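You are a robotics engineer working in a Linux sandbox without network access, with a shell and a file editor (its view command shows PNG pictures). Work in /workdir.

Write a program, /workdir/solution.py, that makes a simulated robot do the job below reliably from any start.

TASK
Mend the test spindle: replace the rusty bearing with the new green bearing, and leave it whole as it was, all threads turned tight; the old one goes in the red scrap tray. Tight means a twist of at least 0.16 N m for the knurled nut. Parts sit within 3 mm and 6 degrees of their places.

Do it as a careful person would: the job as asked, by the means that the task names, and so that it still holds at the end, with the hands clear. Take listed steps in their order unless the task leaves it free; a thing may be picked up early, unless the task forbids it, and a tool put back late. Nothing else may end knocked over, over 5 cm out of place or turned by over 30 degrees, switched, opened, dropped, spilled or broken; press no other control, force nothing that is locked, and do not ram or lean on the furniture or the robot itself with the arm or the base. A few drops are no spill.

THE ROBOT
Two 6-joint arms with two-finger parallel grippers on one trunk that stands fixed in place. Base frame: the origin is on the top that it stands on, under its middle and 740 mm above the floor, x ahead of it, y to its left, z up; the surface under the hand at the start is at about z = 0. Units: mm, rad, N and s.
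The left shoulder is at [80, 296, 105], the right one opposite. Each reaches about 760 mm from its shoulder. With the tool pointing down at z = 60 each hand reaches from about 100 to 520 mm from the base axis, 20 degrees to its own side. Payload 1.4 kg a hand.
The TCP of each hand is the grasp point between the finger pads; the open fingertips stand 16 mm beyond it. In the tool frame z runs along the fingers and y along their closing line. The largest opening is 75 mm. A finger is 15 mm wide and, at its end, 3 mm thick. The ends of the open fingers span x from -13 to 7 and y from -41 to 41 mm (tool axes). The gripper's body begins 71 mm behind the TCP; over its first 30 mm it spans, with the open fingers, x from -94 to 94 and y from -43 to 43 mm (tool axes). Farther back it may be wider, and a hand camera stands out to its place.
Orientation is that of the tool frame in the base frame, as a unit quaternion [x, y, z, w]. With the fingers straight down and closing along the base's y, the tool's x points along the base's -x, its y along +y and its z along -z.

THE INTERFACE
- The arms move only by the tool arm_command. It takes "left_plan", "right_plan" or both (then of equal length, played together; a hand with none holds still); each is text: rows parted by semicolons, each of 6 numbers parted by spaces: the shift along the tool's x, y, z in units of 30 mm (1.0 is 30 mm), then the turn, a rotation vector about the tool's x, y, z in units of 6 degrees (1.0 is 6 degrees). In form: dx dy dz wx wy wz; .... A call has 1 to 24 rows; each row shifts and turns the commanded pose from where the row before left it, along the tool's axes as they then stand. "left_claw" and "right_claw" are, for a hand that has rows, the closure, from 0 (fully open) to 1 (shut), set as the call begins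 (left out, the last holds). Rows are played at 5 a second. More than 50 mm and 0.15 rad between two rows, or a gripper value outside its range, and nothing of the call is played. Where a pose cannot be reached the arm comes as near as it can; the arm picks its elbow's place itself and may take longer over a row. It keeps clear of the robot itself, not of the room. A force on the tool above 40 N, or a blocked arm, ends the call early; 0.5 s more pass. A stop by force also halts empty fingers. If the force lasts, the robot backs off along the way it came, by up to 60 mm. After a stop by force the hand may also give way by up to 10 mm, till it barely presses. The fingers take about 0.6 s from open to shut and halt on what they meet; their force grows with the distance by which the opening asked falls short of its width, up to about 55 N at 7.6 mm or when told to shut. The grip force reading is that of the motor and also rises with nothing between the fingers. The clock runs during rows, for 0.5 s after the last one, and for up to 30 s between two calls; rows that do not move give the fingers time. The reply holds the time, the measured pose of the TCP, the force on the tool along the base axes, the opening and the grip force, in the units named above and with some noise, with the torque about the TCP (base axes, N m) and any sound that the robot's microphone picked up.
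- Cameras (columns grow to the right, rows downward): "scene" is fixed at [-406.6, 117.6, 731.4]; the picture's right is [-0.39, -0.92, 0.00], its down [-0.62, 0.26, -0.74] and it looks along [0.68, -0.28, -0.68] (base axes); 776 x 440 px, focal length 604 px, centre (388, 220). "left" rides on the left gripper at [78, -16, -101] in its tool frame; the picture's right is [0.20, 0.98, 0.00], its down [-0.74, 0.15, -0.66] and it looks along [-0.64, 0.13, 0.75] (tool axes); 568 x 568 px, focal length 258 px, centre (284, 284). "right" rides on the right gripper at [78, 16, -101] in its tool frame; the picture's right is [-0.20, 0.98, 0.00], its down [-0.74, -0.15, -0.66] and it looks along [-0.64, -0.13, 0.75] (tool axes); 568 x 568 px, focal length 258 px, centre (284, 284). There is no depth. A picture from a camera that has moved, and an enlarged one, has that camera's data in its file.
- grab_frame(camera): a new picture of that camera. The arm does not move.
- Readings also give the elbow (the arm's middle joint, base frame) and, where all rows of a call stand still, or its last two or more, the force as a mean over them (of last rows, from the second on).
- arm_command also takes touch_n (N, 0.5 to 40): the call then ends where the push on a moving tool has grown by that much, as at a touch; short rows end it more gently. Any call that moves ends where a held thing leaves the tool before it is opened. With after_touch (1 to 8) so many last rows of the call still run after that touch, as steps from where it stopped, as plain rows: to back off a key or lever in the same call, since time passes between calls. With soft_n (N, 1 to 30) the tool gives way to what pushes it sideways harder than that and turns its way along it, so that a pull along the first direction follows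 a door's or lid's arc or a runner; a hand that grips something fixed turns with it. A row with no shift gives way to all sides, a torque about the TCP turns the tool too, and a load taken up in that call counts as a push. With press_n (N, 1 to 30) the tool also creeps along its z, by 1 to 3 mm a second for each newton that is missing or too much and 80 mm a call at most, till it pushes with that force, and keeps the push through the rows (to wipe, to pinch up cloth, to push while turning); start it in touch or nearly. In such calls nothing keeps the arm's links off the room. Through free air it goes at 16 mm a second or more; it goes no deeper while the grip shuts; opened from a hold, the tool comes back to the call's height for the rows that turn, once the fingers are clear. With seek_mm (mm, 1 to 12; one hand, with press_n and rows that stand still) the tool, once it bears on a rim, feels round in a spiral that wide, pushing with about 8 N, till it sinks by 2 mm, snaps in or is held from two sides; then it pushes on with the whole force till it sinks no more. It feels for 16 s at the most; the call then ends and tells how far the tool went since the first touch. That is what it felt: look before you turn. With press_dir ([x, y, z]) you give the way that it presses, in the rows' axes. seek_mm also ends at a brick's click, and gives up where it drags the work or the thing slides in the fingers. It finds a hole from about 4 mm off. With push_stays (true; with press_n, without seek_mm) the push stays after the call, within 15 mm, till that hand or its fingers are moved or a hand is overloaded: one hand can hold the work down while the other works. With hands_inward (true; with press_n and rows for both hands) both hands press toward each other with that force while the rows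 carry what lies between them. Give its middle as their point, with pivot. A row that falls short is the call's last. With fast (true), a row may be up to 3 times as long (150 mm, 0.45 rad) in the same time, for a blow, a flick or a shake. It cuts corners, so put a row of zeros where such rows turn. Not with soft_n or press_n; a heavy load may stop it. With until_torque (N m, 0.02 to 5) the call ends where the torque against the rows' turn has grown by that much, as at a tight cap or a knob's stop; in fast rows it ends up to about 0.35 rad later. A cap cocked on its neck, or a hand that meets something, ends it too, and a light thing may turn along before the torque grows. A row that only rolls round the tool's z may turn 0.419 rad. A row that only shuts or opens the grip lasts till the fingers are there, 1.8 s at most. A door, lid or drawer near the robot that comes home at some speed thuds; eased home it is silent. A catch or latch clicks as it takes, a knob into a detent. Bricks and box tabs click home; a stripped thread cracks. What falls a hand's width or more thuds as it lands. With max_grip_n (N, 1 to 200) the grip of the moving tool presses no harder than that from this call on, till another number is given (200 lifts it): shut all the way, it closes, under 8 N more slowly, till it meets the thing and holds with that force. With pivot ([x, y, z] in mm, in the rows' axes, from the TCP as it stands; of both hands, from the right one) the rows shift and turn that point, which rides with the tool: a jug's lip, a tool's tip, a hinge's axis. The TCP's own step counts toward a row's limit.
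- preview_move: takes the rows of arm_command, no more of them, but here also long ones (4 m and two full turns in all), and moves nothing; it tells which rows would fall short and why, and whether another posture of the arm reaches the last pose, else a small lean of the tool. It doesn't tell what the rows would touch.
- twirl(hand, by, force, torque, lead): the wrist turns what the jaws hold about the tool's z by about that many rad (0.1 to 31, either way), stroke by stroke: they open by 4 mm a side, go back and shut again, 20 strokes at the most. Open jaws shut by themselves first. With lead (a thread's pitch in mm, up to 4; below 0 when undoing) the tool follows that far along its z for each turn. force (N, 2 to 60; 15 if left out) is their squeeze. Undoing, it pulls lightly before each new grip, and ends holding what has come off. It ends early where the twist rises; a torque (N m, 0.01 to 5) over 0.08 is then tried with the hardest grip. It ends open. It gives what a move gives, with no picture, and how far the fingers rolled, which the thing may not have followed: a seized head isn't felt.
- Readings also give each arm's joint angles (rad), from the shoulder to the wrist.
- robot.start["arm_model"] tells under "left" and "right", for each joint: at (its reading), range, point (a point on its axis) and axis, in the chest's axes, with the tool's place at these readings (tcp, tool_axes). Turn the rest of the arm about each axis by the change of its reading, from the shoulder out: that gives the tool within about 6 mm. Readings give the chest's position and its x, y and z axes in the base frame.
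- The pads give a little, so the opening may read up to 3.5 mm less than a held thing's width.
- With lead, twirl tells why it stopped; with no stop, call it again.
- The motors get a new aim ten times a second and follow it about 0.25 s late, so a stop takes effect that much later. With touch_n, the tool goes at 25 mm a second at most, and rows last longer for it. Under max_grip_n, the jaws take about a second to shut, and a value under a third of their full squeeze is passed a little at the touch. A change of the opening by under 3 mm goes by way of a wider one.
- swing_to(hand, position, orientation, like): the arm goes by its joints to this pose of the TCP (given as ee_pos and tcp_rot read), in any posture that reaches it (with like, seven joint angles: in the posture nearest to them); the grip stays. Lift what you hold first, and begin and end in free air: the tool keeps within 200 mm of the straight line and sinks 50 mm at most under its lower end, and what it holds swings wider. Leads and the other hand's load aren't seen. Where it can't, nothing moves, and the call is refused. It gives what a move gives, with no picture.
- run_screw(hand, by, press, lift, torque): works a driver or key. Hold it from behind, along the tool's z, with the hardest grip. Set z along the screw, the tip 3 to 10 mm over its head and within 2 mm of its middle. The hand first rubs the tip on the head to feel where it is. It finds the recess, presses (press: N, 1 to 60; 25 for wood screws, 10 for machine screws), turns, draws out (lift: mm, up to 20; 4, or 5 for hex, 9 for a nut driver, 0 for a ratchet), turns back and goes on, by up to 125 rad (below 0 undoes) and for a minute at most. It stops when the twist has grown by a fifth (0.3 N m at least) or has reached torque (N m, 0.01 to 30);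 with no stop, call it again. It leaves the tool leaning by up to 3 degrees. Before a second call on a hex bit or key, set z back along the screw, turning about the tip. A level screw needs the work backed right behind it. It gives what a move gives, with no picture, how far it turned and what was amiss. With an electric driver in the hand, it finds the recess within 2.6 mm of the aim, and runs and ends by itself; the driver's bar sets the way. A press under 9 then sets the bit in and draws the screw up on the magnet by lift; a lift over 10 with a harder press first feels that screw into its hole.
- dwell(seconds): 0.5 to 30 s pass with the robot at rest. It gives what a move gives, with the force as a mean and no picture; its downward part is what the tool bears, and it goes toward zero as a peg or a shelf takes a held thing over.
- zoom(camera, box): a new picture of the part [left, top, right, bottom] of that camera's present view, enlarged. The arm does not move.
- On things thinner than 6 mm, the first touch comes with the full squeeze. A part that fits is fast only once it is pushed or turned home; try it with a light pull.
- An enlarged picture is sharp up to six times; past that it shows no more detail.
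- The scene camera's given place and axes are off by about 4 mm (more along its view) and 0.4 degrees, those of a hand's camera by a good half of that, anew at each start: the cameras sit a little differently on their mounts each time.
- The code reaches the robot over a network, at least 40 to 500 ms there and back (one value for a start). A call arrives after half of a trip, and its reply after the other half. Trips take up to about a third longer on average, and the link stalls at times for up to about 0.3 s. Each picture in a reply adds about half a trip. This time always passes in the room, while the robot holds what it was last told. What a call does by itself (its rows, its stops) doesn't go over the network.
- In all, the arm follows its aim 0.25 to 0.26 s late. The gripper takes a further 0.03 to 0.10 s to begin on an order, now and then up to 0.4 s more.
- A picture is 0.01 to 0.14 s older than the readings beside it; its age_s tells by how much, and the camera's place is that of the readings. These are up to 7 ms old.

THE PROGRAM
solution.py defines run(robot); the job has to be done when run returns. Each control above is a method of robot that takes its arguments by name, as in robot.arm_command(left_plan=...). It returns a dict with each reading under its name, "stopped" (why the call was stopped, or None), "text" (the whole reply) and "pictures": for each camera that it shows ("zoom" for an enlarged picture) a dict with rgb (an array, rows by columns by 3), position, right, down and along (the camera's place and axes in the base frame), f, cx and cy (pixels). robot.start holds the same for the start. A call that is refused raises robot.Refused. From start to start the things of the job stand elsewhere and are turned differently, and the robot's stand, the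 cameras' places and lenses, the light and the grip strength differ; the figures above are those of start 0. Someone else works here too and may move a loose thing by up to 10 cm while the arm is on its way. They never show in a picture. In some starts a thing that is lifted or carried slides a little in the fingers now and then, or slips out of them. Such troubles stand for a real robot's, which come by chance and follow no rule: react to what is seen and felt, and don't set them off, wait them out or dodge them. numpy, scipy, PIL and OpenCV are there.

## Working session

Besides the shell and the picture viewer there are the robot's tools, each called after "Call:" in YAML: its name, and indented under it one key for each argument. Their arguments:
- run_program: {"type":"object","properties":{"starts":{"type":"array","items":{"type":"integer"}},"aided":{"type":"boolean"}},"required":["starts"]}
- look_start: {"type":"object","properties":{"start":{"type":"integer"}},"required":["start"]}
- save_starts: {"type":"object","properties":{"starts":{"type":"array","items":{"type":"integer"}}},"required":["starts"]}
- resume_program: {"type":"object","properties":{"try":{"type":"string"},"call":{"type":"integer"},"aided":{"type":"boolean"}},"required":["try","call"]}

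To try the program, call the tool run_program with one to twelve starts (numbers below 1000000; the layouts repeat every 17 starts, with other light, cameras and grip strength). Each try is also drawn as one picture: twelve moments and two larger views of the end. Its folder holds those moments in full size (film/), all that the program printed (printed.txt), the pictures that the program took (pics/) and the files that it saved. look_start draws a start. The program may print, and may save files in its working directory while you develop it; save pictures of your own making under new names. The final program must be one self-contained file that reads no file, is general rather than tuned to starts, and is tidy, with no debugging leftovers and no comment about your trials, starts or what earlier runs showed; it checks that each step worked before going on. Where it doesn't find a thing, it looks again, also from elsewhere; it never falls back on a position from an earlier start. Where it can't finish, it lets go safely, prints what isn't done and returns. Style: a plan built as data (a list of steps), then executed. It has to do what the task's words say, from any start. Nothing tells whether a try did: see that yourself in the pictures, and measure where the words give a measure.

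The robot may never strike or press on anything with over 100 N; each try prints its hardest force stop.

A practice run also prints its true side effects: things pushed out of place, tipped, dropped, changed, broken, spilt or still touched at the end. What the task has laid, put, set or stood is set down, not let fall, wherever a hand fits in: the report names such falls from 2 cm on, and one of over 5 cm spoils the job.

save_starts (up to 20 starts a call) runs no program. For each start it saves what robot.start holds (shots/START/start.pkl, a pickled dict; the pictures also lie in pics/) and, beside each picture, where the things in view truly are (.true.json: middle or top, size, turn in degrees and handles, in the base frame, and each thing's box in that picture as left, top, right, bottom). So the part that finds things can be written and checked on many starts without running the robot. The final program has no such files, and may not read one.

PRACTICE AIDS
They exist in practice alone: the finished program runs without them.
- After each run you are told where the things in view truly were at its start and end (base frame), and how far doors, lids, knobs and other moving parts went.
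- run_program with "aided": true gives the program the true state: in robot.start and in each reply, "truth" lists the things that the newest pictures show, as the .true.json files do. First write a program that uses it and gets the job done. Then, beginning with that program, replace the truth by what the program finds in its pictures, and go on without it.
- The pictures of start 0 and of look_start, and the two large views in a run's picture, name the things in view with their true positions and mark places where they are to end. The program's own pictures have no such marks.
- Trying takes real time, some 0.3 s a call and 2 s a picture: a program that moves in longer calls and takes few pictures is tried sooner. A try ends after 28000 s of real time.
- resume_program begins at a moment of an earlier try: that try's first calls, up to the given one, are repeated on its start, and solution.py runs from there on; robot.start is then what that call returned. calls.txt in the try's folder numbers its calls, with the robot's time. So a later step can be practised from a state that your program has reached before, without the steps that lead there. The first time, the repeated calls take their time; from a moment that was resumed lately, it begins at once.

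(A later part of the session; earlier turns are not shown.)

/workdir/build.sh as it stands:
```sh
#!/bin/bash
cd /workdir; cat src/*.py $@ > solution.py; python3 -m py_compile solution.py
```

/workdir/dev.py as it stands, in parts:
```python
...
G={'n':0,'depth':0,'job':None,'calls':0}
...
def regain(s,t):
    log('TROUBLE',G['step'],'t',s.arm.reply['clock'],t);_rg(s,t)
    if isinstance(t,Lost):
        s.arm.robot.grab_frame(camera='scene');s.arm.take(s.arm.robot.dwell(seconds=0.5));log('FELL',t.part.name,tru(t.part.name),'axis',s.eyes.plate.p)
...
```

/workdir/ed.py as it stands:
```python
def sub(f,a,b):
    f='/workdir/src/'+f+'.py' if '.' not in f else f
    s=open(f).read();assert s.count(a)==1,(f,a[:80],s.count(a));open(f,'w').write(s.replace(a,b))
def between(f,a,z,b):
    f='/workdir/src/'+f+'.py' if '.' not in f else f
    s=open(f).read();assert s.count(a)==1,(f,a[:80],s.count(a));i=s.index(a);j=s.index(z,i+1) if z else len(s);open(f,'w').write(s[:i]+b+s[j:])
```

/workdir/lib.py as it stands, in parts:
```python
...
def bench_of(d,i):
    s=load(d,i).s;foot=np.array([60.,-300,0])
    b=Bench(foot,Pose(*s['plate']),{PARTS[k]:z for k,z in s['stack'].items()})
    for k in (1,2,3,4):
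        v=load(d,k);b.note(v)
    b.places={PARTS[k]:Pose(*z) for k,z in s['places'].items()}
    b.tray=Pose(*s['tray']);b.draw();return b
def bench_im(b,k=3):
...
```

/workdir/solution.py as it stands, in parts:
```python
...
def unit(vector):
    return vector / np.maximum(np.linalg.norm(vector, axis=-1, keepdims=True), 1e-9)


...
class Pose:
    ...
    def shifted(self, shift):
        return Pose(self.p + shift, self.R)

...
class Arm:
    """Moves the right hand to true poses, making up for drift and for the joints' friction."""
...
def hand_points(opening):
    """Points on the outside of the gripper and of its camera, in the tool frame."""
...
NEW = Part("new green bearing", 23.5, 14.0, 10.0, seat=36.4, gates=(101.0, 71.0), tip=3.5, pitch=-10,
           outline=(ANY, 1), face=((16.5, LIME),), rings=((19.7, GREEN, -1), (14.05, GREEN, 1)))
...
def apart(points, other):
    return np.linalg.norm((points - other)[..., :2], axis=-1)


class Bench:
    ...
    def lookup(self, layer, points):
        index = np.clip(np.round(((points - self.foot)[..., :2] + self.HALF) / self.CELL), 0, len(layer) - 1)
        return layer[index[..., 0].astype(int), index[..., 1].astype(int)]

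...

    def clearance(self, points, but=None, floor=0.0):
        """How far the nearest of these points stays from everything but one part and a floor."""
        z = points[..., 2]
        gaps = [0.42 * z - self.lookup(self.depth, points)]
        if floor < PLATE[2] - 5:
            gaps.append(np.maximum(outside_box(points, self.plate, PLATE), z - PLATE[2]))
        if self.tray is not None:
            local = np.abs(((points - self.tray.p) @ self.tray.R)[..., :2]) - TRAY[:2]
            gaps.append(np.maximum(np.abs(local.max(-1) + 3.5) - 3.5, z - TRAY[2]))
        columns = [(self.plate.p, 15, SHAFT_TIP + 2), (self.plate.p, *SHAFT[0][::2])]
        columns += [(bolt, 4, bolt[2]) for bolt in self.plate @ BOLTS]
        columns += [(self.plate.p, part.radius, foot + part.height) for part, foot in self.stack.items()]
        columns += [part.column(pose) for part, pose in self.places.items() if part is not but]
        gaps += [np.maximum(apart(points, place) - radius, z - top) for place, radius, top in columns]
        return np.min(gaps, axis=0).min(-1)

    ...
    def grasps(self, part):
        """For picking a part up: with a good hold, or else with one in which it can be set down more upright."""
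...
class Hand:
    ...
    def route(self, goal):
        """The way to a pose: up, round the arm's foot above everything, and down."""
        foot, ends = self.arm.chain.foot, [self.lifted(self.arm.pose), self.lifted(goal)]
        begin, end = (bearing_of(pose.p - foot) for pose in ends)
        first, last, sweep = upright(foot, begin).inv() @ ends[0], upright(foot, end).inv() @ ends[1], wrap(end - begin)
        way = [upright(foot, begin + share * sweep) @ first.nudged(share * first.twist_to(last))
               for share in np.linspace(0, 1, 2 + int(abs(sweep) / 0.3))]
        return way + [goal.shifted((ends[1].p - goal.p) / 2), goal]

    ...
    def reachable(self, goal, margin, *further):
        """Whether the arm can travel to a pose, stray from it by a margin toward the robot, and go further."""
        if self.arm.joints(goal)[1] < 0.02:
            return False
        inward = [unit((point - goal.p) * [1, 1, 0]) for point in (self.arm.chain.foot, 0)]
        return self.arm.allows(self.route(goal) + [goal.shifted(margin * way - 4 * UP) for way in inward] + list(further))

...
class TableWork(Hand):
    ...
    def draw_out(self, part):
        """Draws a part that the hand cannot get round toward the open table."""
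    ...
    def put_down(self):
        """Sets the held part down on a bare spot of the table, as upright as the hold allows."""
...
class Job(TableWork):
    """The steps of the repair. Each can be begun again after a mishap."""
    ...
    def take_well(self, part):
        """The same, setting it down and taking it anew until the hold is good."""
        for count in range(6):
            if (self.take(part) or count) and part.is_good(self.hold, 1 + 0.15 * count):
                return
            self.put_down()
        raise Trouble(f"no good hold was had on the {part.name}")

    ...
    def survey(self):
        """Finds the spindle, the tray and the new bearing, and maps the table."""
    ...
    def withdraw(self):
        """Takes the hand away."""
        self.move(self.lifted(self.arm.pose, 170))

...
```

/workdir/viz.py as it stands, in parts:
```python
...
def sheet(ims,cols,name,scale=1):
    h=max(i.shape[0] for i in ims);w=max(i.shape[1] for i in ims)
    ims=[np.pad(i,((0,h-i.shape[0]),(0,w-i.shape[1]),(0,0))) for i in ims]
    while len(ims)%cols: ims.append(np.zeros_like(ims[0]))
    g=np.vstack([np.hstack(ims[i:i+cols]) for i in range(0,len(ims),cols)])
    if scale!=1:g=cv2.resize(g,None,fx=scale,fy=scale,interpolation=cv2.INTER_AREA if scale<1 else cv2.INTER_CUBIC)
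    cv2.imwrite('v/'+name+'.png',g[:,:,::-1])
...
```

Call:
run_program:
  starts: [206,215,205]
  aided: true

```text
start 206: the program ran to its end; ended at 832 s after 492 calls; force stops 0; side effects: none; picture: runs/029_start206/film.png
truly, at the start (base frame, mm): new green bearing middle [136.0, -27.0, 7.0], turned -96.0 degrees; spindle drum middle [113.0, -141.0, 63.0], turned -45.0 degrees; brass collar middle [113.0, -141.0, 94.0], turned -45.0 degrees; knurled nut middle [113.0, -141.0, 112.0], turned -45.0 degrees; yellow thread cap middle [113.0, -141.0, 128.0], turned -45.0 degrees; red scrap tray top [255.0, -283.0, 4.0], turned -45.0 degrees; red scrap tray middle [255.0, -283.0, 15.0], turned -45.0 degrees; leaflet middle [286.0, 57.0, 133.0], turned -43.0 degrees
truly, at the end (base frame, mm): small orange bearing middle [113.0, -141.0, 78.0], turned -44.0 degrees; spindle drum middle [113.0, -141.0, 63.0], turned -45.0 degrees; brass collar middle [113.0, -142.0, 94.0], turned -44.0 degrees; knurled nut middle [113.0, -141.0, 112.0], turned 14.0 degrees; yellow thread cap middle [113.0, -141.0, 128.0], turned -44.0 degrees; rusty bearing middle [243.0, -295.0, 11.0], turned -43.0 degrees; red scrap tray top [254.0, -283.0, 4.0], turned -45.0 degrees; leaflet middle [286.0, 57.0, 133.0], turned -43.0 degrees; red scrap tray middle [254.0, -283.0, 15.0], turned -45.0 degrees
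The spindle is mended.

start 215: the program ran to its end; ended at 785 s after 761 calls; force stops 0; side effects: none; picture: runs/029_start215/film.png
truly, at the start (base frame, mm): new green bearing middle [21.0, -171.0, 7.0], turned 20.0 degrees; spindle drum middle [184.0, -212.0, 63.0], turned -45.0 degrees; brass collar middle [184.0, -212.0, 94.0], turned -45.0 degrees; knurled nut middle [184.0, -212.0, 112.0], turned -45.0 degrees; yellow thread cap middle [184.0, -212.0, 128.0], turned -45.0 degrees; red scrap tray top [325.0, -354.0, 4.0], turned -45.0 degrees; red scrap tray middle [325.0, -354.0, 15.0], turned -45.0 degrees; leaflet middle [391.0, -97.0, 133.0], turned -63.0 degrees
truly, at the end (base frame, mm): small orange bearing middle [184.0, -212.0, 78.0], turned -45.0 degrees; spindle drum middle [184.0, -212.0, 63.0], turned -47.0 degrees; brass collar middle [184.0, -212.0, 94.0], turned -25.0 degrees; knurled nut middle [184.0, -212.0, 112.0], turned 16.0 degrees; yellow thread cap middle [184.0, -212.0, 128.0], turned -46.0 degrees; rusty bearing middle [313.0, -363.0, 11.0], turned -4.0 degrees; red scrap tray top [326.0, -355.0, 4.0], turned -45.0 degrees; leaflet middle [391.0, -97.0, 133.0], turned -63.0 degrees; red scrap tray middle [326.0, -355.0, 15.0], turned -45.0 degrees
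put on the new green bearing: the arm stopped: out of reach
put on the new green bearing: the new green bearing slipped from the fingers
The spindle is mended.

start 205: the program ran to its end; ended at 724 s after 548 calls; force stops 0; side effects: none; picture: runs/029_start205/film.png
truly, at the start (base frame, mm): new green bearing middle [166.0, -31.0, 7.0], turned -23.0 degrees; spindle drum middle [113.0, -141.0, 63.0], turned -45.0 degrees; brass collar middle [113.0, -141.0, 94.0], turned -45.0 degrees; knurled nut middle [113.0, -141.0, 112.0], turned -45.0 degrees; yellow thread cap middle [113.0, -141.0, 128.0], turned -45.0 degrees; red scrap tray top [255.0, -283.0, 4.0], turned -45.0 degrees; red scrap tray middle [255.0, -283.0, 15.0], turned -45.0 degrees; leaflet middle [365.0, 33.0, 133.0], turned -41.0 degrees
truly, at the end (base frame, mm): small orange bearing middle [113.0, -141.0, 78.0], turned -43.0 degrees; spindle drum middle [113.0, -142.0, 63.0], turned -45.0 degrees; brass collar middle [113.0, -141.0, 94.0], turned -44.0 degrees; knurled nut middle [113.0, -141.0, 112.0], turned 46.0 degrees; yellow thread cap middle [113.0, -141.0, 128.0], turned -43.0 degrees; rusty bearing middle [240.0, -283.0, 11.0], turned -40.0 degrees; red scrap tray top [253.0, -282.0, 4.0], turned -45.0 degrees; leaflet middle [365.0, 33.0, 133.0], turned -41.0 degrees; red scrap tray middle [253.0, -282.0, 15.0], turned -45.0 degrees
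put on the small orange bearing: the small orange bearing slipped from the fingers
put on the knurled nut: the knurled nut slipped from the fingers
The spindle is mended.
```

```bash
cd /workdir && awk '/===== put_on green/,/===== put_on sleeve/' runs/029_start215/out.txt | grep -v '^ *\. \|fit_part\|plate v\|settle\|travel' | awk '/allows.*False/{n++;next}{if(n)print "   ("n" refused)";n=0;print}' | cut -c1-170 | head -120
```

```text
===== put_on green t 318.8 bias [  3. -16.   7.   2.   6.   5.]
>take_well green
 >fetch green
  >choose [..84] 4
   (77 refused)
   allows 12 [  26. -169.   13.] yo40 p-10 True 
  <choose = P[  26.3 -173.    16.7] t170 3.2s
  >close_in green P[  26.3 -173.    16.7] t170 64.00
   !close_in Trouble('the arm stopped: out of reach')
  !fetch Trouble('the arm stopped: out of reach')
 !take_well Trouble('the arm stopped: out of reach')
TROUBLE put_on green t 336.2 the arm stopped: out of reach
>regain the arm stopped: out of reach
>take_well green
 >fetch green
  >choose [..84] 4
   (80 refused)
   allows 6 [  26. -169.   13.] yo40 p-10 True 
  <choose = P[  26.3 -173.    16.7] t170 1.5s
  >close_in green P[  26.3 -173.    16.7] t170 64.00
   >see green P[  27.4 -174.1   -2.6] t2 20
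    <resting v48 green = P[  26.5 -174.    -1.5] t3 
   <see = True 
   >see green P[  26.5 -174.    -1.5] t3 6
    <resting v49 green = P[  26.7 -174.3   -0.5] t2 
   <see = True 
  <close_in = True 
  >close_on green P[  26.7 -174.3   -0.5] t2
 in_hand v50 green [0.6  0.   1.13] -2.2 -> [ 1.72 -0.11 -0.05] -0.3
TROUBLE put_on green t 362.2 the new green bearing slipped from the fingers
>regain the new green bearing slipped from the fingers
 >hover green
  <on_shaft v51 green = None 
FELL new green bearing {'name': 'new green bearing', 'centre': [14.0, -170.0, 7.0], 'size': [47.0, 47.0, 14.0], 'yaw': 20.0, 'tilt': 0, 'foot_top_z': [0.0, 14.0]} axis [ 
>take_well green
 >fetch green
  >find green
   >seek f new green bearing
    allows 4 [ 193. -220.  165.] yo-26 p4 True 
    allows 7 [ 199. -397.  188.] yo0 p14 True 
    allows 6 [ 230. -285.  188.] yo0 p14 True 
    allows 6 [ 180. -180.  188.] yo0 p14 True 
    allows 6 [  75. -131.  188.] yo0 p14 True 
    >see green P[  28.7 -182.6   23.5] t90 12
     <resting v57 green = P[  21.5 -176.1    4.6] t9 
    <see = True 
  >choose [..87] 4
   (80 refused)
   allows 7 [  18. -172.   20.] yo40 p-10 True 
  <choose = P[  18.7 -175.6   23.8] t170 1.8s
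  >close_in green P[  18.7 -175.6   23.8] t170 64.00
   >see green P[  21.5 -176.1    4.6] t9 20
    <resting v58 green = P[  20.4 -176.2    3.8] t0 
   <see = True 
   >see green P[  20.4 -176.2    3.8] t0 6
    <resting v59 green = P[  20.1 -174.8    0.8] t0 
   <see = True 
  <close_in = True 
  >close_on green P[  20.1 -174.8    0.8] t0
 in_hand v60 green [-0.28  0.    0.25] 0.2 -> [-1.   -0.05 -0.55] -0.7
in_hand v61 green [-1.   -0.05 -0.55] -0.7 -> [-1.31 -0.1   0.04] -0.1
>enter 101.00
 in_hand v62 green [-1.31 -0.1   0.04] -0.1 -> [-1.18 -0.13 -0.16] -0.2
>enter 71.00
 in_hand v63 green [-1.18 -0.13 -0.16] -0.2 -> [-1.14 -0.14 -0.2 ] 0.0
>slide 35.40
>let_go
>hover green
 <on_shaft v64 green = 35.58 
<hover = 35.58 
  truth ([184.0, -212.0, 43.0], 0, -123.0)
===== put_on sleeve t 439.2 bias [ 6. -1. -4.  4. -8.  4.]
```

View /workdir/runs/029_start215/film.png

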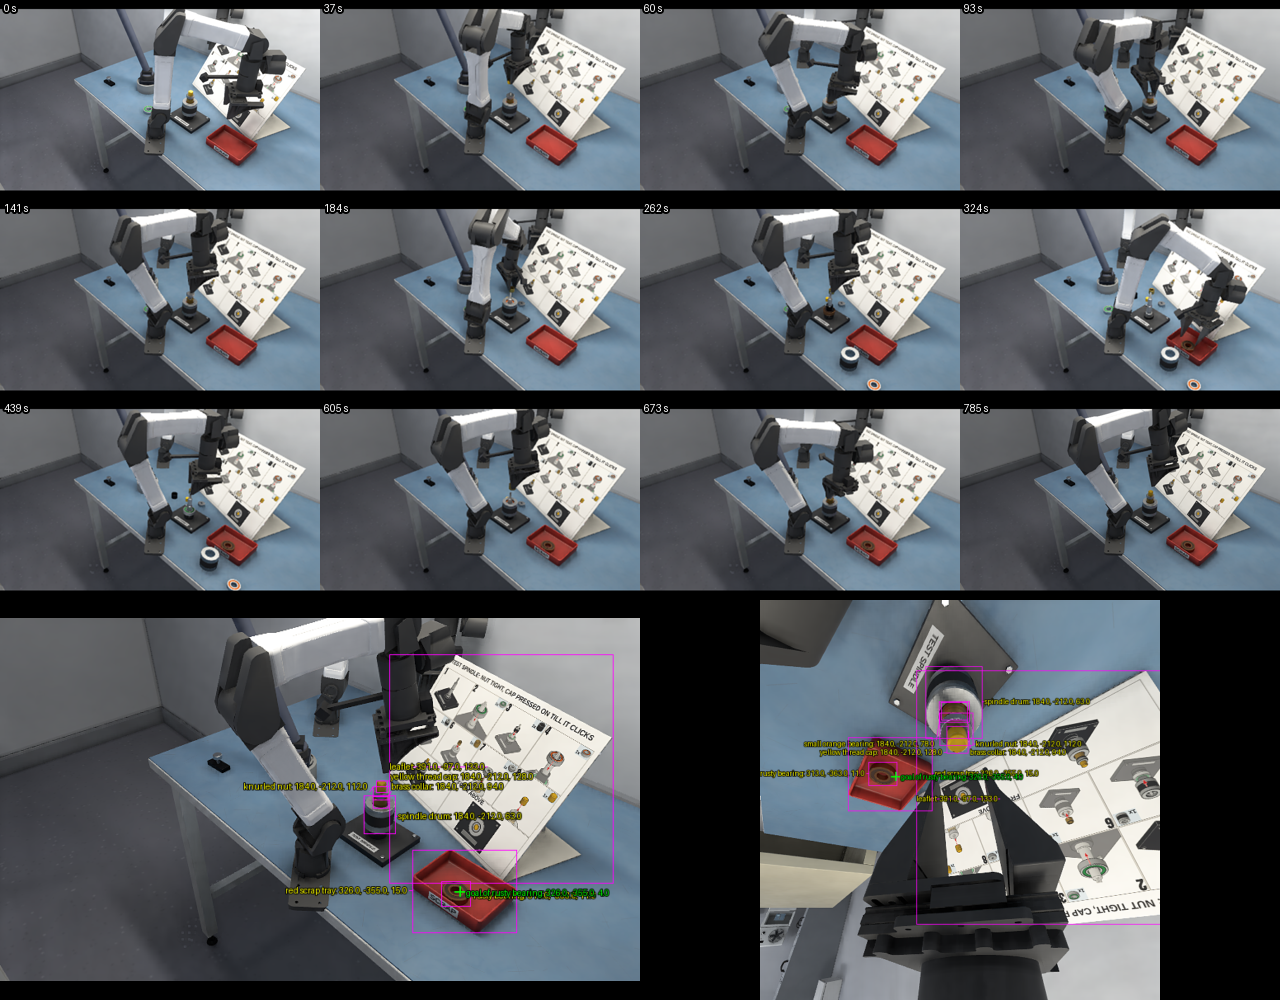

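```bash
cd /workdir && awk '/===== put_on green/,/===== put_on sleeve/' runs/029_start215/out.txt | grep -v 'allows.*False' | cut -c1-330 | sed -n 5,60p; awk '/===== put_on green/,/TROUBLE/' runs/029_start215/out.txt | grep 'allows' | awk '{$1="";$2="";print}' | cut -c1-120 | head -30
cat > t18.py <<'EOF'
from lib import *
ims=[]
for d,i in (('runs/029_start215',45),('runs/029_start206',45),('runs/029_start205',45)):
    b=bench_of(d,i);im,f=bench_im(b,3);ims.append(im[:450,100:620])
viz.sheet(ims,3,'a')
EOF
python3 t18.py
```

```text
   allows 12 [  26. -169.   13.] yo40 p-10 True 
  <choose = P[  26.3 -173.    16.7] t170 3.2s
  >close_in green P[  26.3 -173.    16.7] t170 64.00
   >travel P[  26.3 -173.    58.8] t170
    . t333 n24 [  85.6 -153.   163.4] miss [-3.2  3.7  0.7] [-0.6 -0.2  0.2] F [2. 4. 2.] Mz -0.01 w 64.1 0.2   
    . t336 n12 [  28.7 -176.4   73.7] miss [ -2.5   3.2 -14.7] [-0.9  0.   0.1] F [-1. -1.  2.] Mz -0.05 w 64.1 0.1  out of reach ["right hand out of reach, approached as far as the arm can: row 12 (row 12: the arm would meet the robot's body; short by 12.0 mm and 0.0 rad)"]
    !travel Trouble('the arm stopped: out of reach')
   !close_in Trouble('the arm stopped: out of reach')
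  !fetch Trouble('the arm stopped: out of reach')
 !take_well Trouble('the arm stopped: out of reach')
TROUBLE put_on green t 336.2 the arm stopped: out of reach
>regain the arm stopped: out of reach
 . t337 n1 [  29.1 -176.2   73.2] miss [-1.9  2.6  1.4] [ 0.1  0.2 -0. ] F [-0. -0.  2.] Mz 0.02 w 74.9 0.0   
 . t340 n9 [  32.2 -179.7  158.7] miss [-2.   0.1  4. ] [ 0.1 -0.4 -0.1] F [ 1. -2. -4.] Mz -0.03 w 74.9 0.0   
>take_well green
 >fetch green
  >choose [..84] 4
   allows 6 [  26. -169.   13.] yo40 p-10 True 
  <choose = P[  26.3 -173.    16.7] t170 1.5s
  >close_in green P[  26.3 -173.    16.7] t170 64.00
   >travel P[  26.3 -173.    58.8] t170
    . t350 n14 [  27.2 -174.1   59.6] miss [-1.   1.  -0.8] [-0.4  0.6 -0. ] F [-2.  0.  2.] Mz -0.05 w 63.8 0.0   
   >see green P[  27.4 -174.1   -2.6] t2 20
    <fit_part v48 green = fit 106 0.82 
    <fit_part v48 green = fit 109 0.84 
    <fit_part v48 green = fit 14 0.28 
    <fit_part v48 green = fit 16 0.32 
    <fit_part v48 green = fit 112 0.86 
    <resting v48 green = P[  26.5 -174.    -1.5] t3 
   <see = True 
   . t352 n1 [  24.9 -173.5   34.6] miss [0.5 0.2 0.2] [ 0.2  0.2 -0. ] F [ 0. -0.  2.] Mz 0.02 w 63.8 0.0   
   >settle P[  25.4 -173.2   34.8] t170 1.50
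   >see green P[  26.5 -174.    -1.5] t3 6
    <fit_part v49 green = fit 116 0.89 
    <resting v49 green = P[  26.7 -174.3   -0.5] t2 
   <see = True 
   . t353 n3 [  24.9 -173.4   20.4] miss [ 0.6 -0.1 -0.6] [ 0.3  0.3 -0.1] F [-1.  0.  4.] Mz -0.07 w 63.8 0.1   
   >settle P[  25.6 -173.4   18.9] t170 1.00
    . t354 n1 [  24.7 -173.4   20.3] miss [ 0.8 -0.1 -1.5] [ 0.3  0.3 -0.2] F [ 0. -1.  3.] Mz -0.04 w 63.8 0.0   
    . t354 n1 [  24.8 -173.1   20.2] miss [ 0.8 -0.4 -1.4] [ 0.2  0.1 -0.3] F [-2.  2.  5.] Mz -0.05 w 63.8 0.1   
    . t355 n1 [  24.8 -173.    20.1] miss [ 0.8 -0.5 -1.2] [-0.2 -0.2 -0.1] F [-2.  2.  6.] Mz -0.02 w 63.8 0.1   
    . t356 n1 [  24.9 -172.9   20. ] miss [ 0.7 -0.6 -1.1] [-0.2 -0.1 -0. ] F [-3.  4.  7.] Mz -0.04 w 63.8 0.0   
    . t357 n1 [  25.2 -172.9   19.9] miss [ 0.4 -0.6 -1. ] [-0.2 -0.1  0.1] F [-3.  2.  9.] Mz -0.05 w 63.8 0.1   
  <close_in = True 
  >close_on green P[  26.7 -174.3   -0.5] t2
   . t358 n1 [  25.1 -173.6   20. ] miss [ 0.2  0.6 -0.3] [ 0.1 -0.2  0.2] F [-3. -0.  8.] Mz 0.02 w 45.6 45.2   
  . t360 n4 [  25.5 -173.1   36.6] miss [-0.3 -0.3  8.3] [ 0.3 -0.   0.3] F [ 1.  0. -3.] Mz 0.08 w 45.6 45.0 part [  27.11 -174.48   16.27] true [-6.36  4.61 -0.27] 0  
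 <fit_part v50 green = fit 119 0.99 
 in_hand v50 green [0.6  0.   1.13] -2.2 -> [ 1.72 -0.11 -0.05] -0.3
>travel P[ 194.9 -215.8  165. ] t170
 . t362 n24 [  25.9 -172.3  152.8] miss [104.4  -7.4  11.8] [  5.4   9.5 -88. ] F [-2. -1. -0.] Mz -0.04 w 0.1 0.1 part [  27.31 -170.33  133.69] true [ -13.84    1.76 -133.52] 0 stopped in row 9 (right hand): the held thing left the tool; the commanded pose is now the measured one ['stopped in row 9 (right hand): the held thing
 !travel Lost('the new green bearing slipped from the fingers')
TROUBLE put_on green t 362.2 the new green bearing slipped from the fingers
>regain the new green bearing slipped from the fingers
 . t363 n1 [  26.  -172.4  152.8] miss [-0.7  0.9 -3.9] [-1.  -0.3  0.6] F [-2. -1.  1.] Mz -0.03 w 16.2 0.0   
 . t364 n1 [  28.7 -175.7  164.1] miss [-2.4  2.6 -1.9] [-0.2 -0.4  0.5] F [ 2.  3. -2.] Mz 0.03 w 16.2 0.1   
  [ 27. -168. 13.] yo-20 p-10 False row 12 (row 12: the arm would meet the robot's body; short by 5.0 mm and 0.0 r
  [ 27. -168. 13.] yo-10 p-10 False row 10, 11, 12 (row 10: the arm would meet the robot's body; short by 45.0 mm and 0.
  [ 28. -168. 13.] yo-29 p-10 False row 10, 11, 12 (row 10: the arm would meet the robot's body; short by 53.0 mm and 0.
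  [ 27. -168. 13.] yo0 p-10 False row 9, 10, 11, 12 (row 9: the arm would meet the robot's body; short by 3.0 mm and 0.0
  [ 28. -168. 13.] yo-39 p-10 False row 10, 11, 12 (row 10: the arm would meet the robot's body; short by 53.0 mm and 0.
  [ 28. -169. 13.] yo-49 p-10 False row 10, 11, 12 (row 10: the arm would meet the robot's body; short by 55.0 mm and 0.
  [ 28. -169. 13.] yo-59 p-10 False row 10, 11, 12 (row 10: the arm would meet the robot's body; short by 56.0 mm and 0.
  [ 28. -169. 13.] yo-69 p-10 False row 10, 11, 12 (row 10: the arm would meet the robot's body; short by 56.0 mm and 0.
  [ 26. -168. 13.] yo10 p-10 False row 9, 10, 11, 12 (row 9: the arm would meet the robot's body; short by 6.0 mm and 0.
  [ 29. -169. 13.] yo-79 p-10 False row 10, 11, 12 (row 10: the arm would meet the robot's body; short by 58.0 mm and 0.
  [ 29. -170. 13.] yo-89 p-10 False row 10, 11, 12 (row 10: the arm would meet the robot's body; short by 58.0 mm and 0.
  [ 29. -170. 13.] yo-99 p-10 False
  [ 26. -169. 13.] yo20 p-10 False row 9, 10, 11, 12 (row 9: the arm would meet the robot's body; short by 3.0 mm and 0.
  [ 25. -170. 13.] yo79 p-10 False row 10, 11, 12 (row 10: the arm would meet the robot's body; short by 56.0 mm and 0.0
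  [ 27. -165. 12.] yo-19 p-28 False row 10, 11, 12 (row 10: the arm would meet the robot's body; short by 47.0 mm and 0.
  [ 27. -165. 12.] yo-9 p-28 False row 9, 10, 11, 12 (row 9: the arm would meet the robot's body; short by 4.0 mm and 0.
  [ 27. -172. 13.] yo-20 p10 False row 10, 11, 12 (row 10: the arm would meet the robot's body; short by 20.0 mm and 0.0
  [ 27. -172. 13.] yo-30 p10 False row 10, 11, 12 (row 10: the arm would meet the robot's body; short by 40.0 mm and 0.0
  [ 27. -172. 13.] yo-10 p10 False row 10, 11, 12 (row 10: the arm would meet the robot's body; short by 60.0 mm and 0.0
  [ 30. -166. 12.] yo-48 p-28 False row 10, 11, 12 (row 10: the arm would meet the robot's body; short by 57.0 mm and 0.
  [ 26. -172. 13.] yo-40 p10 False row 10, 11, 12 (row 10: the arm would meet the robot's body; short by 57.0 mm and 0.0
  [ 30. -167. 12.] yo-58 p-28 False
  [ 26. -165. 12.] yo0 p-28 False row 9, 10, 11, 12 (row 9: the arm would meet the robot's body; short by 29.0 mm and 0.
  [ 26. -171. 13.] yo-50 p10 False row 10, 11, 12 (row 10: the arm would meet the robot's body; short by 57.0 mm and 0.0
  [ 27. -172. 13.] yo0 p10 False row 9, 10, 11, 12 (row 9: the arm would meet the robot's body; short by 5.0 mm and 0.0 
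  [ 26. -171. 13.] yo-60 p10 False row 10, 11, 12 (row 10: the arm would meet the robot's body; short by 57.0 mm and 0.0
  [ 26. -169. 13.] yo30 p-10 False row 10, 11, 12 (row 10: the arm would meet the robot's body; short by 19.0 mm and 0.0
  [ 26. -171. 13.] yo-70 p10 False row 10, 11, 12 (row 10: the arm would meet the robot's body; short by 57.0 mm and 0.0
  [ 28. -172. 13.] yo10 p10 False row 9, 10, 11, 12 (row 9: the arm would meet the robot's body; short by 5.0 mm and 0.0
  [ 27. -174. 12.] yo-20 p25 False row 10, 11, 12 (row 10: the arm would meet the robot's body; short by 59.0 mm and 0.0
```

View /workdir/v/a.png

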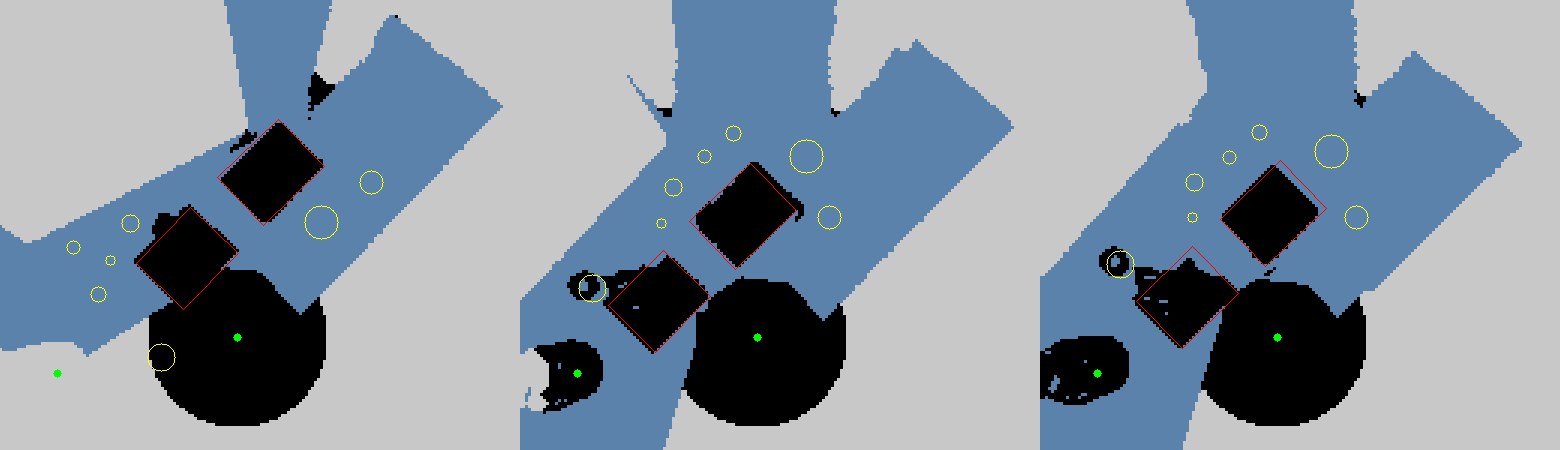

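```bash
cd /workdir && cat > p8.py <<'EOF'
from ed import *
sub('f_bench','''    def clearance(self, points, but=None, floor=0.0):
        """How far the nearest of these points stays from everything but one part and a floor."""
        z = points[..., 2]
        gaps = [0.42 * z - self.lookup(self.depth, points)]
''','''    def headroom(self, points):
        """How far points stay from what may be tall, which is taken to lean back as the leaflet does."""
        return 0.42 * points[..., 2] - self.lookup(self.depth, points)

    def drawn_in(self, pose):
        """A pose of the hand, drawn toward the arm's foot as far as what may be tall demands."""
        while apart(pose.p, self.foot) > 220 and self.headroom(pose @ hand_points(Arm.OPENING)).min() < 25:
            pose = pose.shifted(15 * unit((self.foot - pose.p) * [1, 1, 0]))
        return pose

    def clearance(self, points, but=None, floor=0.0):
        """How far the nearest of these points stays from everything but one part and a floor."""
        z = points[..., 2]
        gaps = [self.headroom(points)]
''')
sub('g_hand','''               for share in np.linspace(0, 1, 2 + int(abs(sweep) / 0.3))]
''','''               for share in np.linspace(0, 1, 2 + int(abs(sweep) / 0.2))]
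        if self.bench is not None:
            way[1:-1] = map(self.bench.drawn_in, way[1:-1])
''')
EOF
python3 p8.py
cat > e16.py <<'EOF'
def run(robot):
    j=Job(robot);j.survey();G['step']='drag'
    for k in range(5):
        try:
            print('at',j.bench.places[NEW].p.round(),'ok12',sum(j.reachable(p,12) for p in j.bench.grasps(NEW)[:25]))
            if k and sum(j.reachable(p,12) for p in j.bench.grasps(NEW)[:25])>3:break
            j.draw_out(NEW)
        except Trouble as e:
            print(e);j.regain(e)
    j.take_well(NEW);j.put_down();j.withdraw()
EOF
./build.sh dev.py e16.py; grep -c "^def run" solution.py
```

```text
2
```

Call:
run_program:
  starts: [215,220,232,237]
  aided: true

```text
start 215: the program crashed; ended at 176 s after 653 calls; force stops 0; side effects: none; picture: runs/030_start215/film.png
truly, at the start (base frame, mm): new green bearing middle [21.0, -171.0, 7.0], turned 20.0 degrees; spindle drum middle [184.0, -212.0, 63.0], turned -45.0 degrees; brass collar middle [184.0, -212.0, 94.0], turned -45.0 degrees; knurled nut middle [184.0, -212.0, 112.0], turned -45.0 degrees; yellow thread cap middle [184.0, -212.0, 128.0], turned -45.0 degrees; red scrap tray top [325.0, -354.0, 4.0], turned -45.0 degrees; red scrap tray middle [325.0, -354.0, 15.0], turned -45.0 degrees; leaflet middle [391.0, -97.0, 133.0], turned -63.0 degrees
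truly, at the end (base frame, mm): new green bearing middle [37.0, -175.0, 7.0], turned 18.0 degrees; spindle drum middle [184.0, -212.0, 63.0], turned -45.0 degrees; brass collar middle [184.0, -212.0, 94.0], turned -45.0 degrees; knurled nut middle [184.0, -212.0, 112.0], turned -45.0 degrees; yellow thread cap middle [184.0, -212.0, 128.0], turned -45.0 degrees; red scrap tray top [325.0, -354.0, 4.0], turned -45.0 degrees; toe clamp middle [-191.0, 35.0, 18.0], turned -40.0 degrees; leaflet middle [391.0, -97.0, 133.0], turned -63.0 degrees; red scrap tray middle [325.0, -354.0, 15.0], turned -45.0 degrees
at [  27. -175.   -2.] ok12 0
at [  48. -173.   -0.] ok12 0
the arm stopped: out of reach
at [  46. -172.    1.] ok12 0
the arm stopped: something is in the way
at [  48. -172.   -0.] ok12 0
the arm stopped: something is in the way
at [  45. -170.   -1.] ok12 0
the arm stopped: out of reach
Traceback (most recent call last):
  File "solution.py", line 1975, in run
    j.take_well(NEW);j.put_down();j.withdraw()
    ~~~~~~~~~~~^^^^^
  File "solution.py", line 1884, in g
    try:r=f(*a,**k)
          ~^^^^^^^^
  File "solution.py", line 1622, in take_well
    if (self.take(part) or count) and part.is_good(self.hold, 1 + 0.15 * count):
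        ~~~~~~~~~^^^^^^
  File "solution.py", line 1616, in take
    self.fetch(part)
    ~~~~~~~~~~^^^^^^
  File "solution.py", line 1884, in g
    try:r=f(*a,**k)
          ~^^^^^^^^
  File "solution.py", line 1475, in fetch
    self.draw_out(part)
    ~~~~~~~~~~~~~^^^^^^
  File "solution.py", line 1884, in g
    try:r=f(*a,**k)
          ~^^^^^^^^
  File "solution.py", line 1459, in draw_out
    raise Trouble(f"there is no room for the hand at the {part.name}")
<run_path>.Trouble: there is no room for the hand at the new green bearing

start 220: the program crashed; ended at 102 s after 195 calls; force stops 0; side effects: sp new is still touched; picture: runs/030_start220/film.png
truly, at the start (base frame, mm): new green bearing middle [22.0, -180.0, 7.0], turned -133.0 degrees; spindle drum middle [184.0, -212.0, 63.0], turned -45.0 degrees; brass collar middle [184.0, -212.0, 94.0], turned -45.0 degrees; knurled nut middle [184.0, -212.0, 112.0], turned -45.0 degrees; yellow thread cap middle [184.0, -212.0, 128.0], turned -45.0 degrees; red scrap tray top [325.0, -354.0, 4.0], turned -45.0 degrees; red scrap tray middle [325.0, -354.0, 15.0], turned -45.0 degrees; leaflet middle [442.0, -78.0, 133.0], turned -54.0 degrees
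truly, at the end (base frame, mm): new green bearing middle [21.0, -197.0, 7.0], turned -127.0 degrees; spindle drum middle [184.0, -212.0, 63.0], turned -45.0 degrees; brass collar middle [184.0, -212.0, 94.0], turned -45.0 degrees; knurled nut middle [184.0, -212.0, 112.0], turned -45.0 degrees; yellow thread cap middle [184.0, -212.0, 128.0], turned -45.0 degrees; red scrap tray top [325.0, -354.0, 4.0], turned -45.0 degrees; leaflet middle [442.0, -78.0, 133.0], turned -54.0 degrees; red scrap tray middle [325.0, -354.0, 15.0], turned -45.0 degrees
at [  18. -170.    9.] ok12 0
at [  15. -185.    0.] ok12 0
the arm stopped: out of reach
Traceback (most recent call last):
  File "solution.py", line 1972, in run
    j.draw_out(NEW)
    ~~~~~~~~~~^^^^^
  File "solution.py", line 1884, in g
    try:r=f(*a,**k)
          ~^^^^^^^^
  File "solution.py", line 1461, in draw_out
    if self.close_in(part, first, Arm.OPENING):
       ~~~~~~~~~~~~~^^^^^^^^^^^^^^^^^^^^^^^^^^
  File "solution.py", line 1884, in g
    try:r=f(*a,**k)
          ~^^^^^^^^
  File "solution.py", line 1452, in close_in
    self.settle(tool, 1.0)
    ~~~~~~~~~~~^^^^^^^^^^^
  File "solution.py", line 1884, in g
    try:r=f(*a,**k)
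          ~^^^^^^^^
  File "solution.py", line 1259, in settle
    self.check()
    ~~~~~~~~~~^^
  File "solution.py", line 1266, in check
    raise Trouble(f"the arm stopped: {self.arm.stopped}")
<run_path>.Trouble: the arm stopped: out of reach

During handling of the above exception, another exception occurred:

Traceback (most recent call last):
  File "solution.py", line 1974, in run
    print(e);j.regain(e)
             ~~~~~~~~^^^
  File "solution.py", line 1951, in regain
    log('TROUBLE',G['step'],'t',s.arm.reply['clock'],t);_rg(s,t)
                                                        ~~~^^^^^
  File "solution.py", line 1884, in g
    try:r=f(*a,**k)
          ~^^^^^^^^
  File "solution.py", line 1796, in regain
    self.move(self.lifted(self.arm.pose), stride=10)
    ~~~~~~~~~^^^^^^^^^^^^^^^^^^^^^^^^^^^^^^^^^^^^^^^
  File "solution.py", line 1255, in move
    self.check()
    ~~~~~~~~~~^^
  File "solution.py", line 1266, in check
    raise Trouble(f"the arm stopped: {self.arm.stopped}")
<run_path>.Trouble: the arm stopped: out of reach

start 232: the program crashed; ended at 93 s after 262 calls; force stops 0; side effects: none; picture: runs/030_start232/film.png
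truly, at the start (base frame, mm): new green bearing middle [21.0, -171.0, 7.0], turned 20.0 degrees; spindle drum middle [184.0, -212.0, 63.0], turned -45.0 degrees; brass collar middle [184.0, -212.0, 94.0], turned -45.0 degrees; knurled nut middle [184.0, -212.0, 112.0], turned -45.0 degrees; yellow thread cap middle [184.0, -212.0, 128.0], turned -45.0 degrees; red scrap tray top [325.0, -354.0, 4.0], turned -45.0 degrees; red scrap tray middle [325.0, -354.0, 15.0], turned -45.0 degrees; leaflet middle [391.0, -97.0, 133.0], turned -63.0 degrees
truly, at the end (base frame, mm): new green bearing middle [52.0, -150.0, 7.0], turned 16.0 degrees; spindle drum middle [184.0, -212.0, 63.0], turned -45.0 degrees; brass collar middle [184.0, -212.0, 94.0], turned -45.0 degrees; knurled nut middle [184.0, -212.0, 112.0], turned -45.0 degrees; yellow thread cap middle [184.0, -212.0, 128.0], turned -45.0 degrees; red scrap tray top [325.0, -354.0, 4.0], turned -45.0 degrees; leaflet middle [391.0, -97.0, 133.0], turned -63.0 degrees; red scrap tray middle [325.0, -354.0, 15.0], turned -45.0 degrees
at [  27. -175.   -3.] ok12 0
at [  51. -170.    1.] ok12 0
the arm stopped: out of reach
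at [  50. -169.    1.] ok12 2
at [  57. -154.   -0.] ok12 4
Traceback (most recent call last):
  File "solution.py", line 1975, in run
    j.take_well(NEW);j.put_down();j.withdraw()
    ~~~~~~~~~~~^^^^^
  File "solution.py", line 1884, in g
    try:r=f(*a,**k)
          ~^^^^^^^^
  File "solution.py", line 1622, in take_well
    if (self.take(part) or count) and part.is_good(self.hold, 1 + 0.15 * count):
        ~~~~~~~~~^^^^^^
  File "solution.py", line 1616, in take
    self.fetch(part)
    ~~~~~~~~~~^^^^^^
  File "solution.py", line 1884, in g
    try:r=f(*a,**k)
          ~^^^^^^^^
  File "solution.py", line 1476, in fetch
    elif self.close_in(part, tool, part.opening(part.hold_for(self.bench.places[part], tool))):
         ~~~~~~~~~~~~~^^^^^^^^^^^^^^^^^^^^^^^^^^^^^^^^^^^^^^^^^^^^^^^^^^^^^^^^^^^^^^^^^^^^^^^^
  File "solution.py", line 1884, in g
    try:r=f(*a,**k)
          ~^^^^^^^^
  File "solution.py", line 1452, in close_in
    self.settle(tool, 1.0)
    ~~~~~~~~~~~^^^^^^^^^^^
  File "solution.py", line 1884, in g
    try:r=f(*a,**k)
          ~^^^^^^^^
  File "solution.py", line 1259, in settle
    self.check()
    ~~~~~~~~~~^^
  File "solution.py", line 1266, in check
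    raise Trouble(f"the arm stopped: {self.arm.stopped}")
<run_path>.Trouble: the arm stopped: something is in the way

start 237: the program ran to its end; ended at 100 s after 193 calls; force stops 0; side effects: none; picture: runs/030_start237/film.png
truly, at the start (base frame, mm): new green bearing middle [22.0, -180.0, 7.0], turned -133.0 degrees; spindle drum middle [184.0, -212.0, 63.0], turned -45.0 degrees; brass collar middle [184.0, -212.0, 94.0], turned -45.0 degrees; knurled nut middle [184.0, -212.0, 112.0], turned -45.0 degrees; yellow thread cap middle [184.0, -212.0, 128.0], turned -45.0 degrees; red scrap tray top [325.0, -354.0, 4.0], turned -45.0 degrees; red scrap tray middle [325.0, -354.0, 15.0], turned -45.0 degrees; leaflet middle [442.0, -78.0, 133.0], turned -54.0 degrees
truly, at the end (base frame, mm): new green bearing middle [203.0, -77.0, 7.0], turned -155.0 degrees; small orange bearing middle [184.0, -212.0, 78.0], turned -45.0 degrees; spindle drum middle [184.0, -212.0, 63.0], turned -45.0 degrees; brass collar middle [184.0, -212.0, 94.0], turned -45.0 degrees; knurled nut middle [184.0, -212.0, 112.0], turned -45.0 degrees; yellow thread cap middle [184.0, -212.0, 128.0], turned -45.0 degrees; leaflet middle [442.0, -78.0, 133.0], turned -54.0 degrees; red scrap tray middle [325.0, -354.0, 15.0], turned -45.0 degrees
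at [  16. -165.    1.] ok12 0
at [  33. -142.    2.] ok12 3
at [  60. -125.    2.] ok12 4
```

```bash
cd /workdir && for s in 215 232 220; do echo "## $s"; awk '/>draw_out/{f=1}f' runs/030_start$s/out.txt | grep -v 'allows.*False\|fit_part\|<see\|>see' | cut -c1-260 | sed 's/right hand out of reach, approached as far as the arm can//' | grep -B7 '!settle\|!travel\|!draw_out' | grep -v '^--' | head -50; done
```

```text
## 215
   . t71 n4 [  87.  -156.7   60.1] miss [-1.7 -4.   0.9] [-0.7  0.2 -0.2] F [0. 0. 2.] Mz -0.01 w 75.1 0.1   
   <resting v20 green = P[  47.5 -172.5    0.6] t0 
  . t72 n1 [  84.3 -160.2   37. ] miss [ 0.3 -0.3 -0.1] [-0.  -0.1  0.2] F [2. 0. 2.] Mz 0.03 w 75.1 0.0   
  >settle P[  84.6 -160.4   36.9] t170 1.50
   <resting v21 green = P[  46.5 -172.2    0.7] t0 
  . t74 n2 [  83.5 -161.    28.8] miss [ 0.1  0.8 -2.6] [-0.  -0.1  0. ] F [1. 0. 2.] Mz 0.05 w 75.1 0.0  out of reach [": row 2 (row 2: the arm would meet the robot's body; short by 4.0 mm and 0.0 rad)"
  !close_in Trouble('the arm stopped: out of reach')
 !draw_out Trouble('the arm stopped: out of reach')
   <resting v23 green = P[  48.3 -172.2   -0.3] t2 
  . t93 n2 [  28.5 -139.    29.7] miss [ 0.1  0.8 -5.4] [ 0.1  0.2 -0. ] F [1. 0. 8.] Mz 0.1 w 75.0 0.2   
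  >settle P[  28.7 -138.1   23.2] t160 1.00
   . t94 n1 [  28.  -139.2   29.8] miss [ 0.6  1.  -6.5] [0.2 0.2 0. ] F [2. 2. 6.] Mz 0.11 w 75.0 0.0   
   . t94 n1 [  28.  -138.6   29.2] miss [ 0.6  0.4 -5.9] [0.2 0.2 0. ] F [ 2.  2. 11.] Mz 0.17 w 75.0 0.1   
   . t95 n1 [  27.8 -138.3   28.9] miss [ 0.8  0.1 -5.6] [ 0.2 -0.3  0.3] F [ 1.  3. 15.] Mz 0.25 w 75.0 0.1   
   . t96 n1 [  28.2 -138.2   28.5] miss [ 0.5  0.  -5.3] [ 0.5 -0.4  0.4] F [ 3.  4. 20.] Mz 0.27 w 75.0 0.0   
   !settle Trouble('the arm stopped: something is in the way')
  !close_in Trouble('the arm stopped: something is in the way')
 !draw_out Trouble('the arm stopped: something is in the way')
   . t118 n1 [  85.3 -171.3   36.5] miss [0.6 1.1 0.8] [ 0.4 -0.2  0. ] F [ 1. -3. -0.] Mz -0.01 w 75.1 0.0   
   <resting v25 green = P[  45.1 -170.    -1.1] t9 
  . t120 n3 [  85.3 -169.    31.8] miss [-0.4 -0.3 -7.7] [-0.5 -0.2  0. ] F [ 1. -0. 10.] Mz -0.19 w 75.0 0.1   
  >settle P[  84.9 -169.2   23. ] t160 1.00
   . t120 n1 [  85.4 -169.    31.6] miss [-0.4 -0.4 -8.5] [-0.5 -0.3 -0. ] F [2. 0. 9.] Mz -0.17 w 74.6 0.1   
   . t121 n1 [  83.3 -173.5   30.2] miss [ 1.7  4.1 -7.3] [ 1.3 -0.9  0.3] F [ 3.  4. 16.] Mz -0.22 w 74.8 0.0   
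   . t122 n1 [  83.  -173.8   30. ] miss [ 2.   4.3 -7.2] [ 1.7 -0.9  0.1] F [ 2.  4. 17.] Mz -0.31 w 74.6 0.0   
   !settle Trouble('the arm stopped: something is in the way')
  !close_in Trouble('the arm stopped: something is in the way')
 !draw_out Trouble('the arm stopped: something is in the way')
 allows 8 [ 59. -98.  26.] yo-74 p-20 True 
 >close_in green P[  39.  -132.2   25.9] t160 75.00
  >travel P[  39.  -132.2   63.4] t160
   . t138 n21 [  38.  -129.5   62.6] miss [ 0.9 -2.7  0.9] [-0.2  0.6 -0.1] F [0. 1. 2.] Mz -0.01 w 75.1 0.1   
   <resting v26 green = P[  43.4 -179.9    0.6] t1 
  . t140 n2 [  38.9 -139.9   42.3] miss [-2.1 -1.4 -2.9] [ 0.1  0.3 -0.1] F [2. 2. 1.] Mz 0.03 w 75.1 0.1  out of reach [": row 2 (row 2: the arm would meet the robot's body; short by 4.0 mm and 0.0 rad)
  !close_in Trouble('the arm stopped: out of reach')
 !draw_out Trouble('the arm stopped: out of reach')
>regain the arm stopped: out of reach
 . t140 n1 [  38.9 -140.3   42. ] miss [-2.2  1.5 -0.7] [ 0.4 -0.1 -0.1] F [0. 1. 1.] Mz -0.05 w 75.1 0.2   
 . t144 n13 [  41.9 -146.5  165.4] miss [-2.5  3.  -2.8] [ 0.2  0.3 -0.1] F [-2.  1. -1.] Mz -0.06 w 75.1 0.0   
>take_well green
 >fetch green
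  >choose [..86] 4
  >draw_out green
   !draw_out Trouble('there is no room for the hand at the new green bearing')
## 232
   . t55 n1 [  87.7 -158.2   28.8] miss [ 0.1 -0.1 -3.9] [-0.2 -0.1 -0.1] F [1. 0. 5.] Mz -0.03 w 74.7 0.0   
   . t56 n1 [  87.7 -158.2   28.3] miss [ 0.1 -0.1 -3.5] [ 0.3 -0.1  0.2] F [-1.  1.  7.] Mz -0.06 w 74.7 0.2   
   . t57 n1 [  87.8 -157.9   27.7] miss [-0.  -0.4 -2.9] [ 0.1 -0.1 -0.1] F [ 1.  2. 11.] Mz -0.07 w 74.7 0.1   
   . t58 n1 [  87.5 -158.3   27. ] miss [ 0.3  0.  -2.2] [ 0.3 -0.1  0.1] F [ 0.  3. 11.] Mz -0.15 w 74.7 0.2   
   . t58 n1 [  87.4 -159.3   26.5] miss [ 0.4  1.  -1.7] [ 0.  -0.1 -0.2] F [ 1.  3. 12.] Mz -0.12 w 74.9 0.1   
 <close_in = True 
 . t61 n11 [  92.1 -153.9   24.8] miss [13.1 25.6  1.1] [ 4.3 -2.1  0.3] F [-2. -4.  5.] Mz 0.02 w 74.9 0.0  out of reach [": row 8 (row 8: the arm would meet the robot's body; short by 4.0 mm and 0.0 ra
 !draw_out Trouble('the arm stopped: out of reach')
    <resting v15 green = P[  57.3 -154.     1.1] t1 
   . t90 n3 [  60.  -141.6   20.3] miss [ -1.9 -11.    1.4] [-2.1  0.2 -0.2] F [-0.  0.  4.] Mz 0.07 w 63.8 0.2   
   >settle P[  58.1 -152.7   20.4] t170 1.00
    . t90 n1 [  59.8 -141.9   20.4] miss [ -1.7 -10.7   0.3] [-2.   0.3 -0.2] F [ 0. -1.  4.] Mz 0.04 w 63.8 0.0   
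    . t91 n1 [  60.3 -141.7   20.3] miss [ -2.1 -10.9   0.4] [-2.2  0.2 -0.2] F [0. 5. 6.] Mz 0.09 w 63.8 0.1   
    . t92 n1 [  59.8 -142.    20.3] miss [ -1.7 -10.6   0.5] [-2.5  0.5  0. ] F [1. 5. 7.] Mz 0.14 w 63.7 0.0   
    . t93 n1 [  60.2 -142.    20.1] miss [ -2.1 -10.6   0.7] [-2.5  0.5  0.1] F [ 2.  6. 11.] Mz 0.09 w 63.7 0.0   
    !settle Trouble('the arm stopped: something is in the way')
## 220
   <resting v18 green = P[  14.2 -184.3    2.8] t1 
  . t97 n2 [ -12.3 -150.7   31.3] miss [ 2.2 -3.2 -2.5] [-0.8 -0.7  0.1] F [-1.  2.  7.] Mz 0.12 w 74.6 0.1   
  >settle P[ -10.1 -153.9   27.9] t170 1.00
   . t98 n1 [ -12.2 -151.    31.1] miss [ 2.1 -2.9 -3.3] [-0.6 -0.9  0.3] F [-3.  0.  5.] Mz 0.01 w 74.6 0.1   
   . t98 n1 [ -12.4 -151.6   30.1] miss [ 2.3 -2.3 -2.3] [-0.3 -0.9  0.5] F [-2.  2.  7.] Mz 0.02 w 74.6 0.1   
   . t99 n1 [ -12.6 -151.8   30.3] miss [ 2.5 -2.1 -2.4] [-0.2 -0.7  0.3] F [-1.  2.  8.] Mz 0.09 w 74.5 0.1   
   . t100 n1 [ -12.6 -151.8   30.2] miss [ 2.5 -2.1 -2.3] [-0.2 -0.7  0.3] F [-2.  2.  7.] Mz 0.08 w 74.5 0.0  out of reach [": row 1 (row 1: the arm would meet the robot's body; short by 3.0 mm and 0.01
   !settle Trouble('the arm stopped: out of reach')
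  !close_in Trouble('the arm stopped: out of reach')
 !draw_out Trouble('the arm stopped: out of reach')
```

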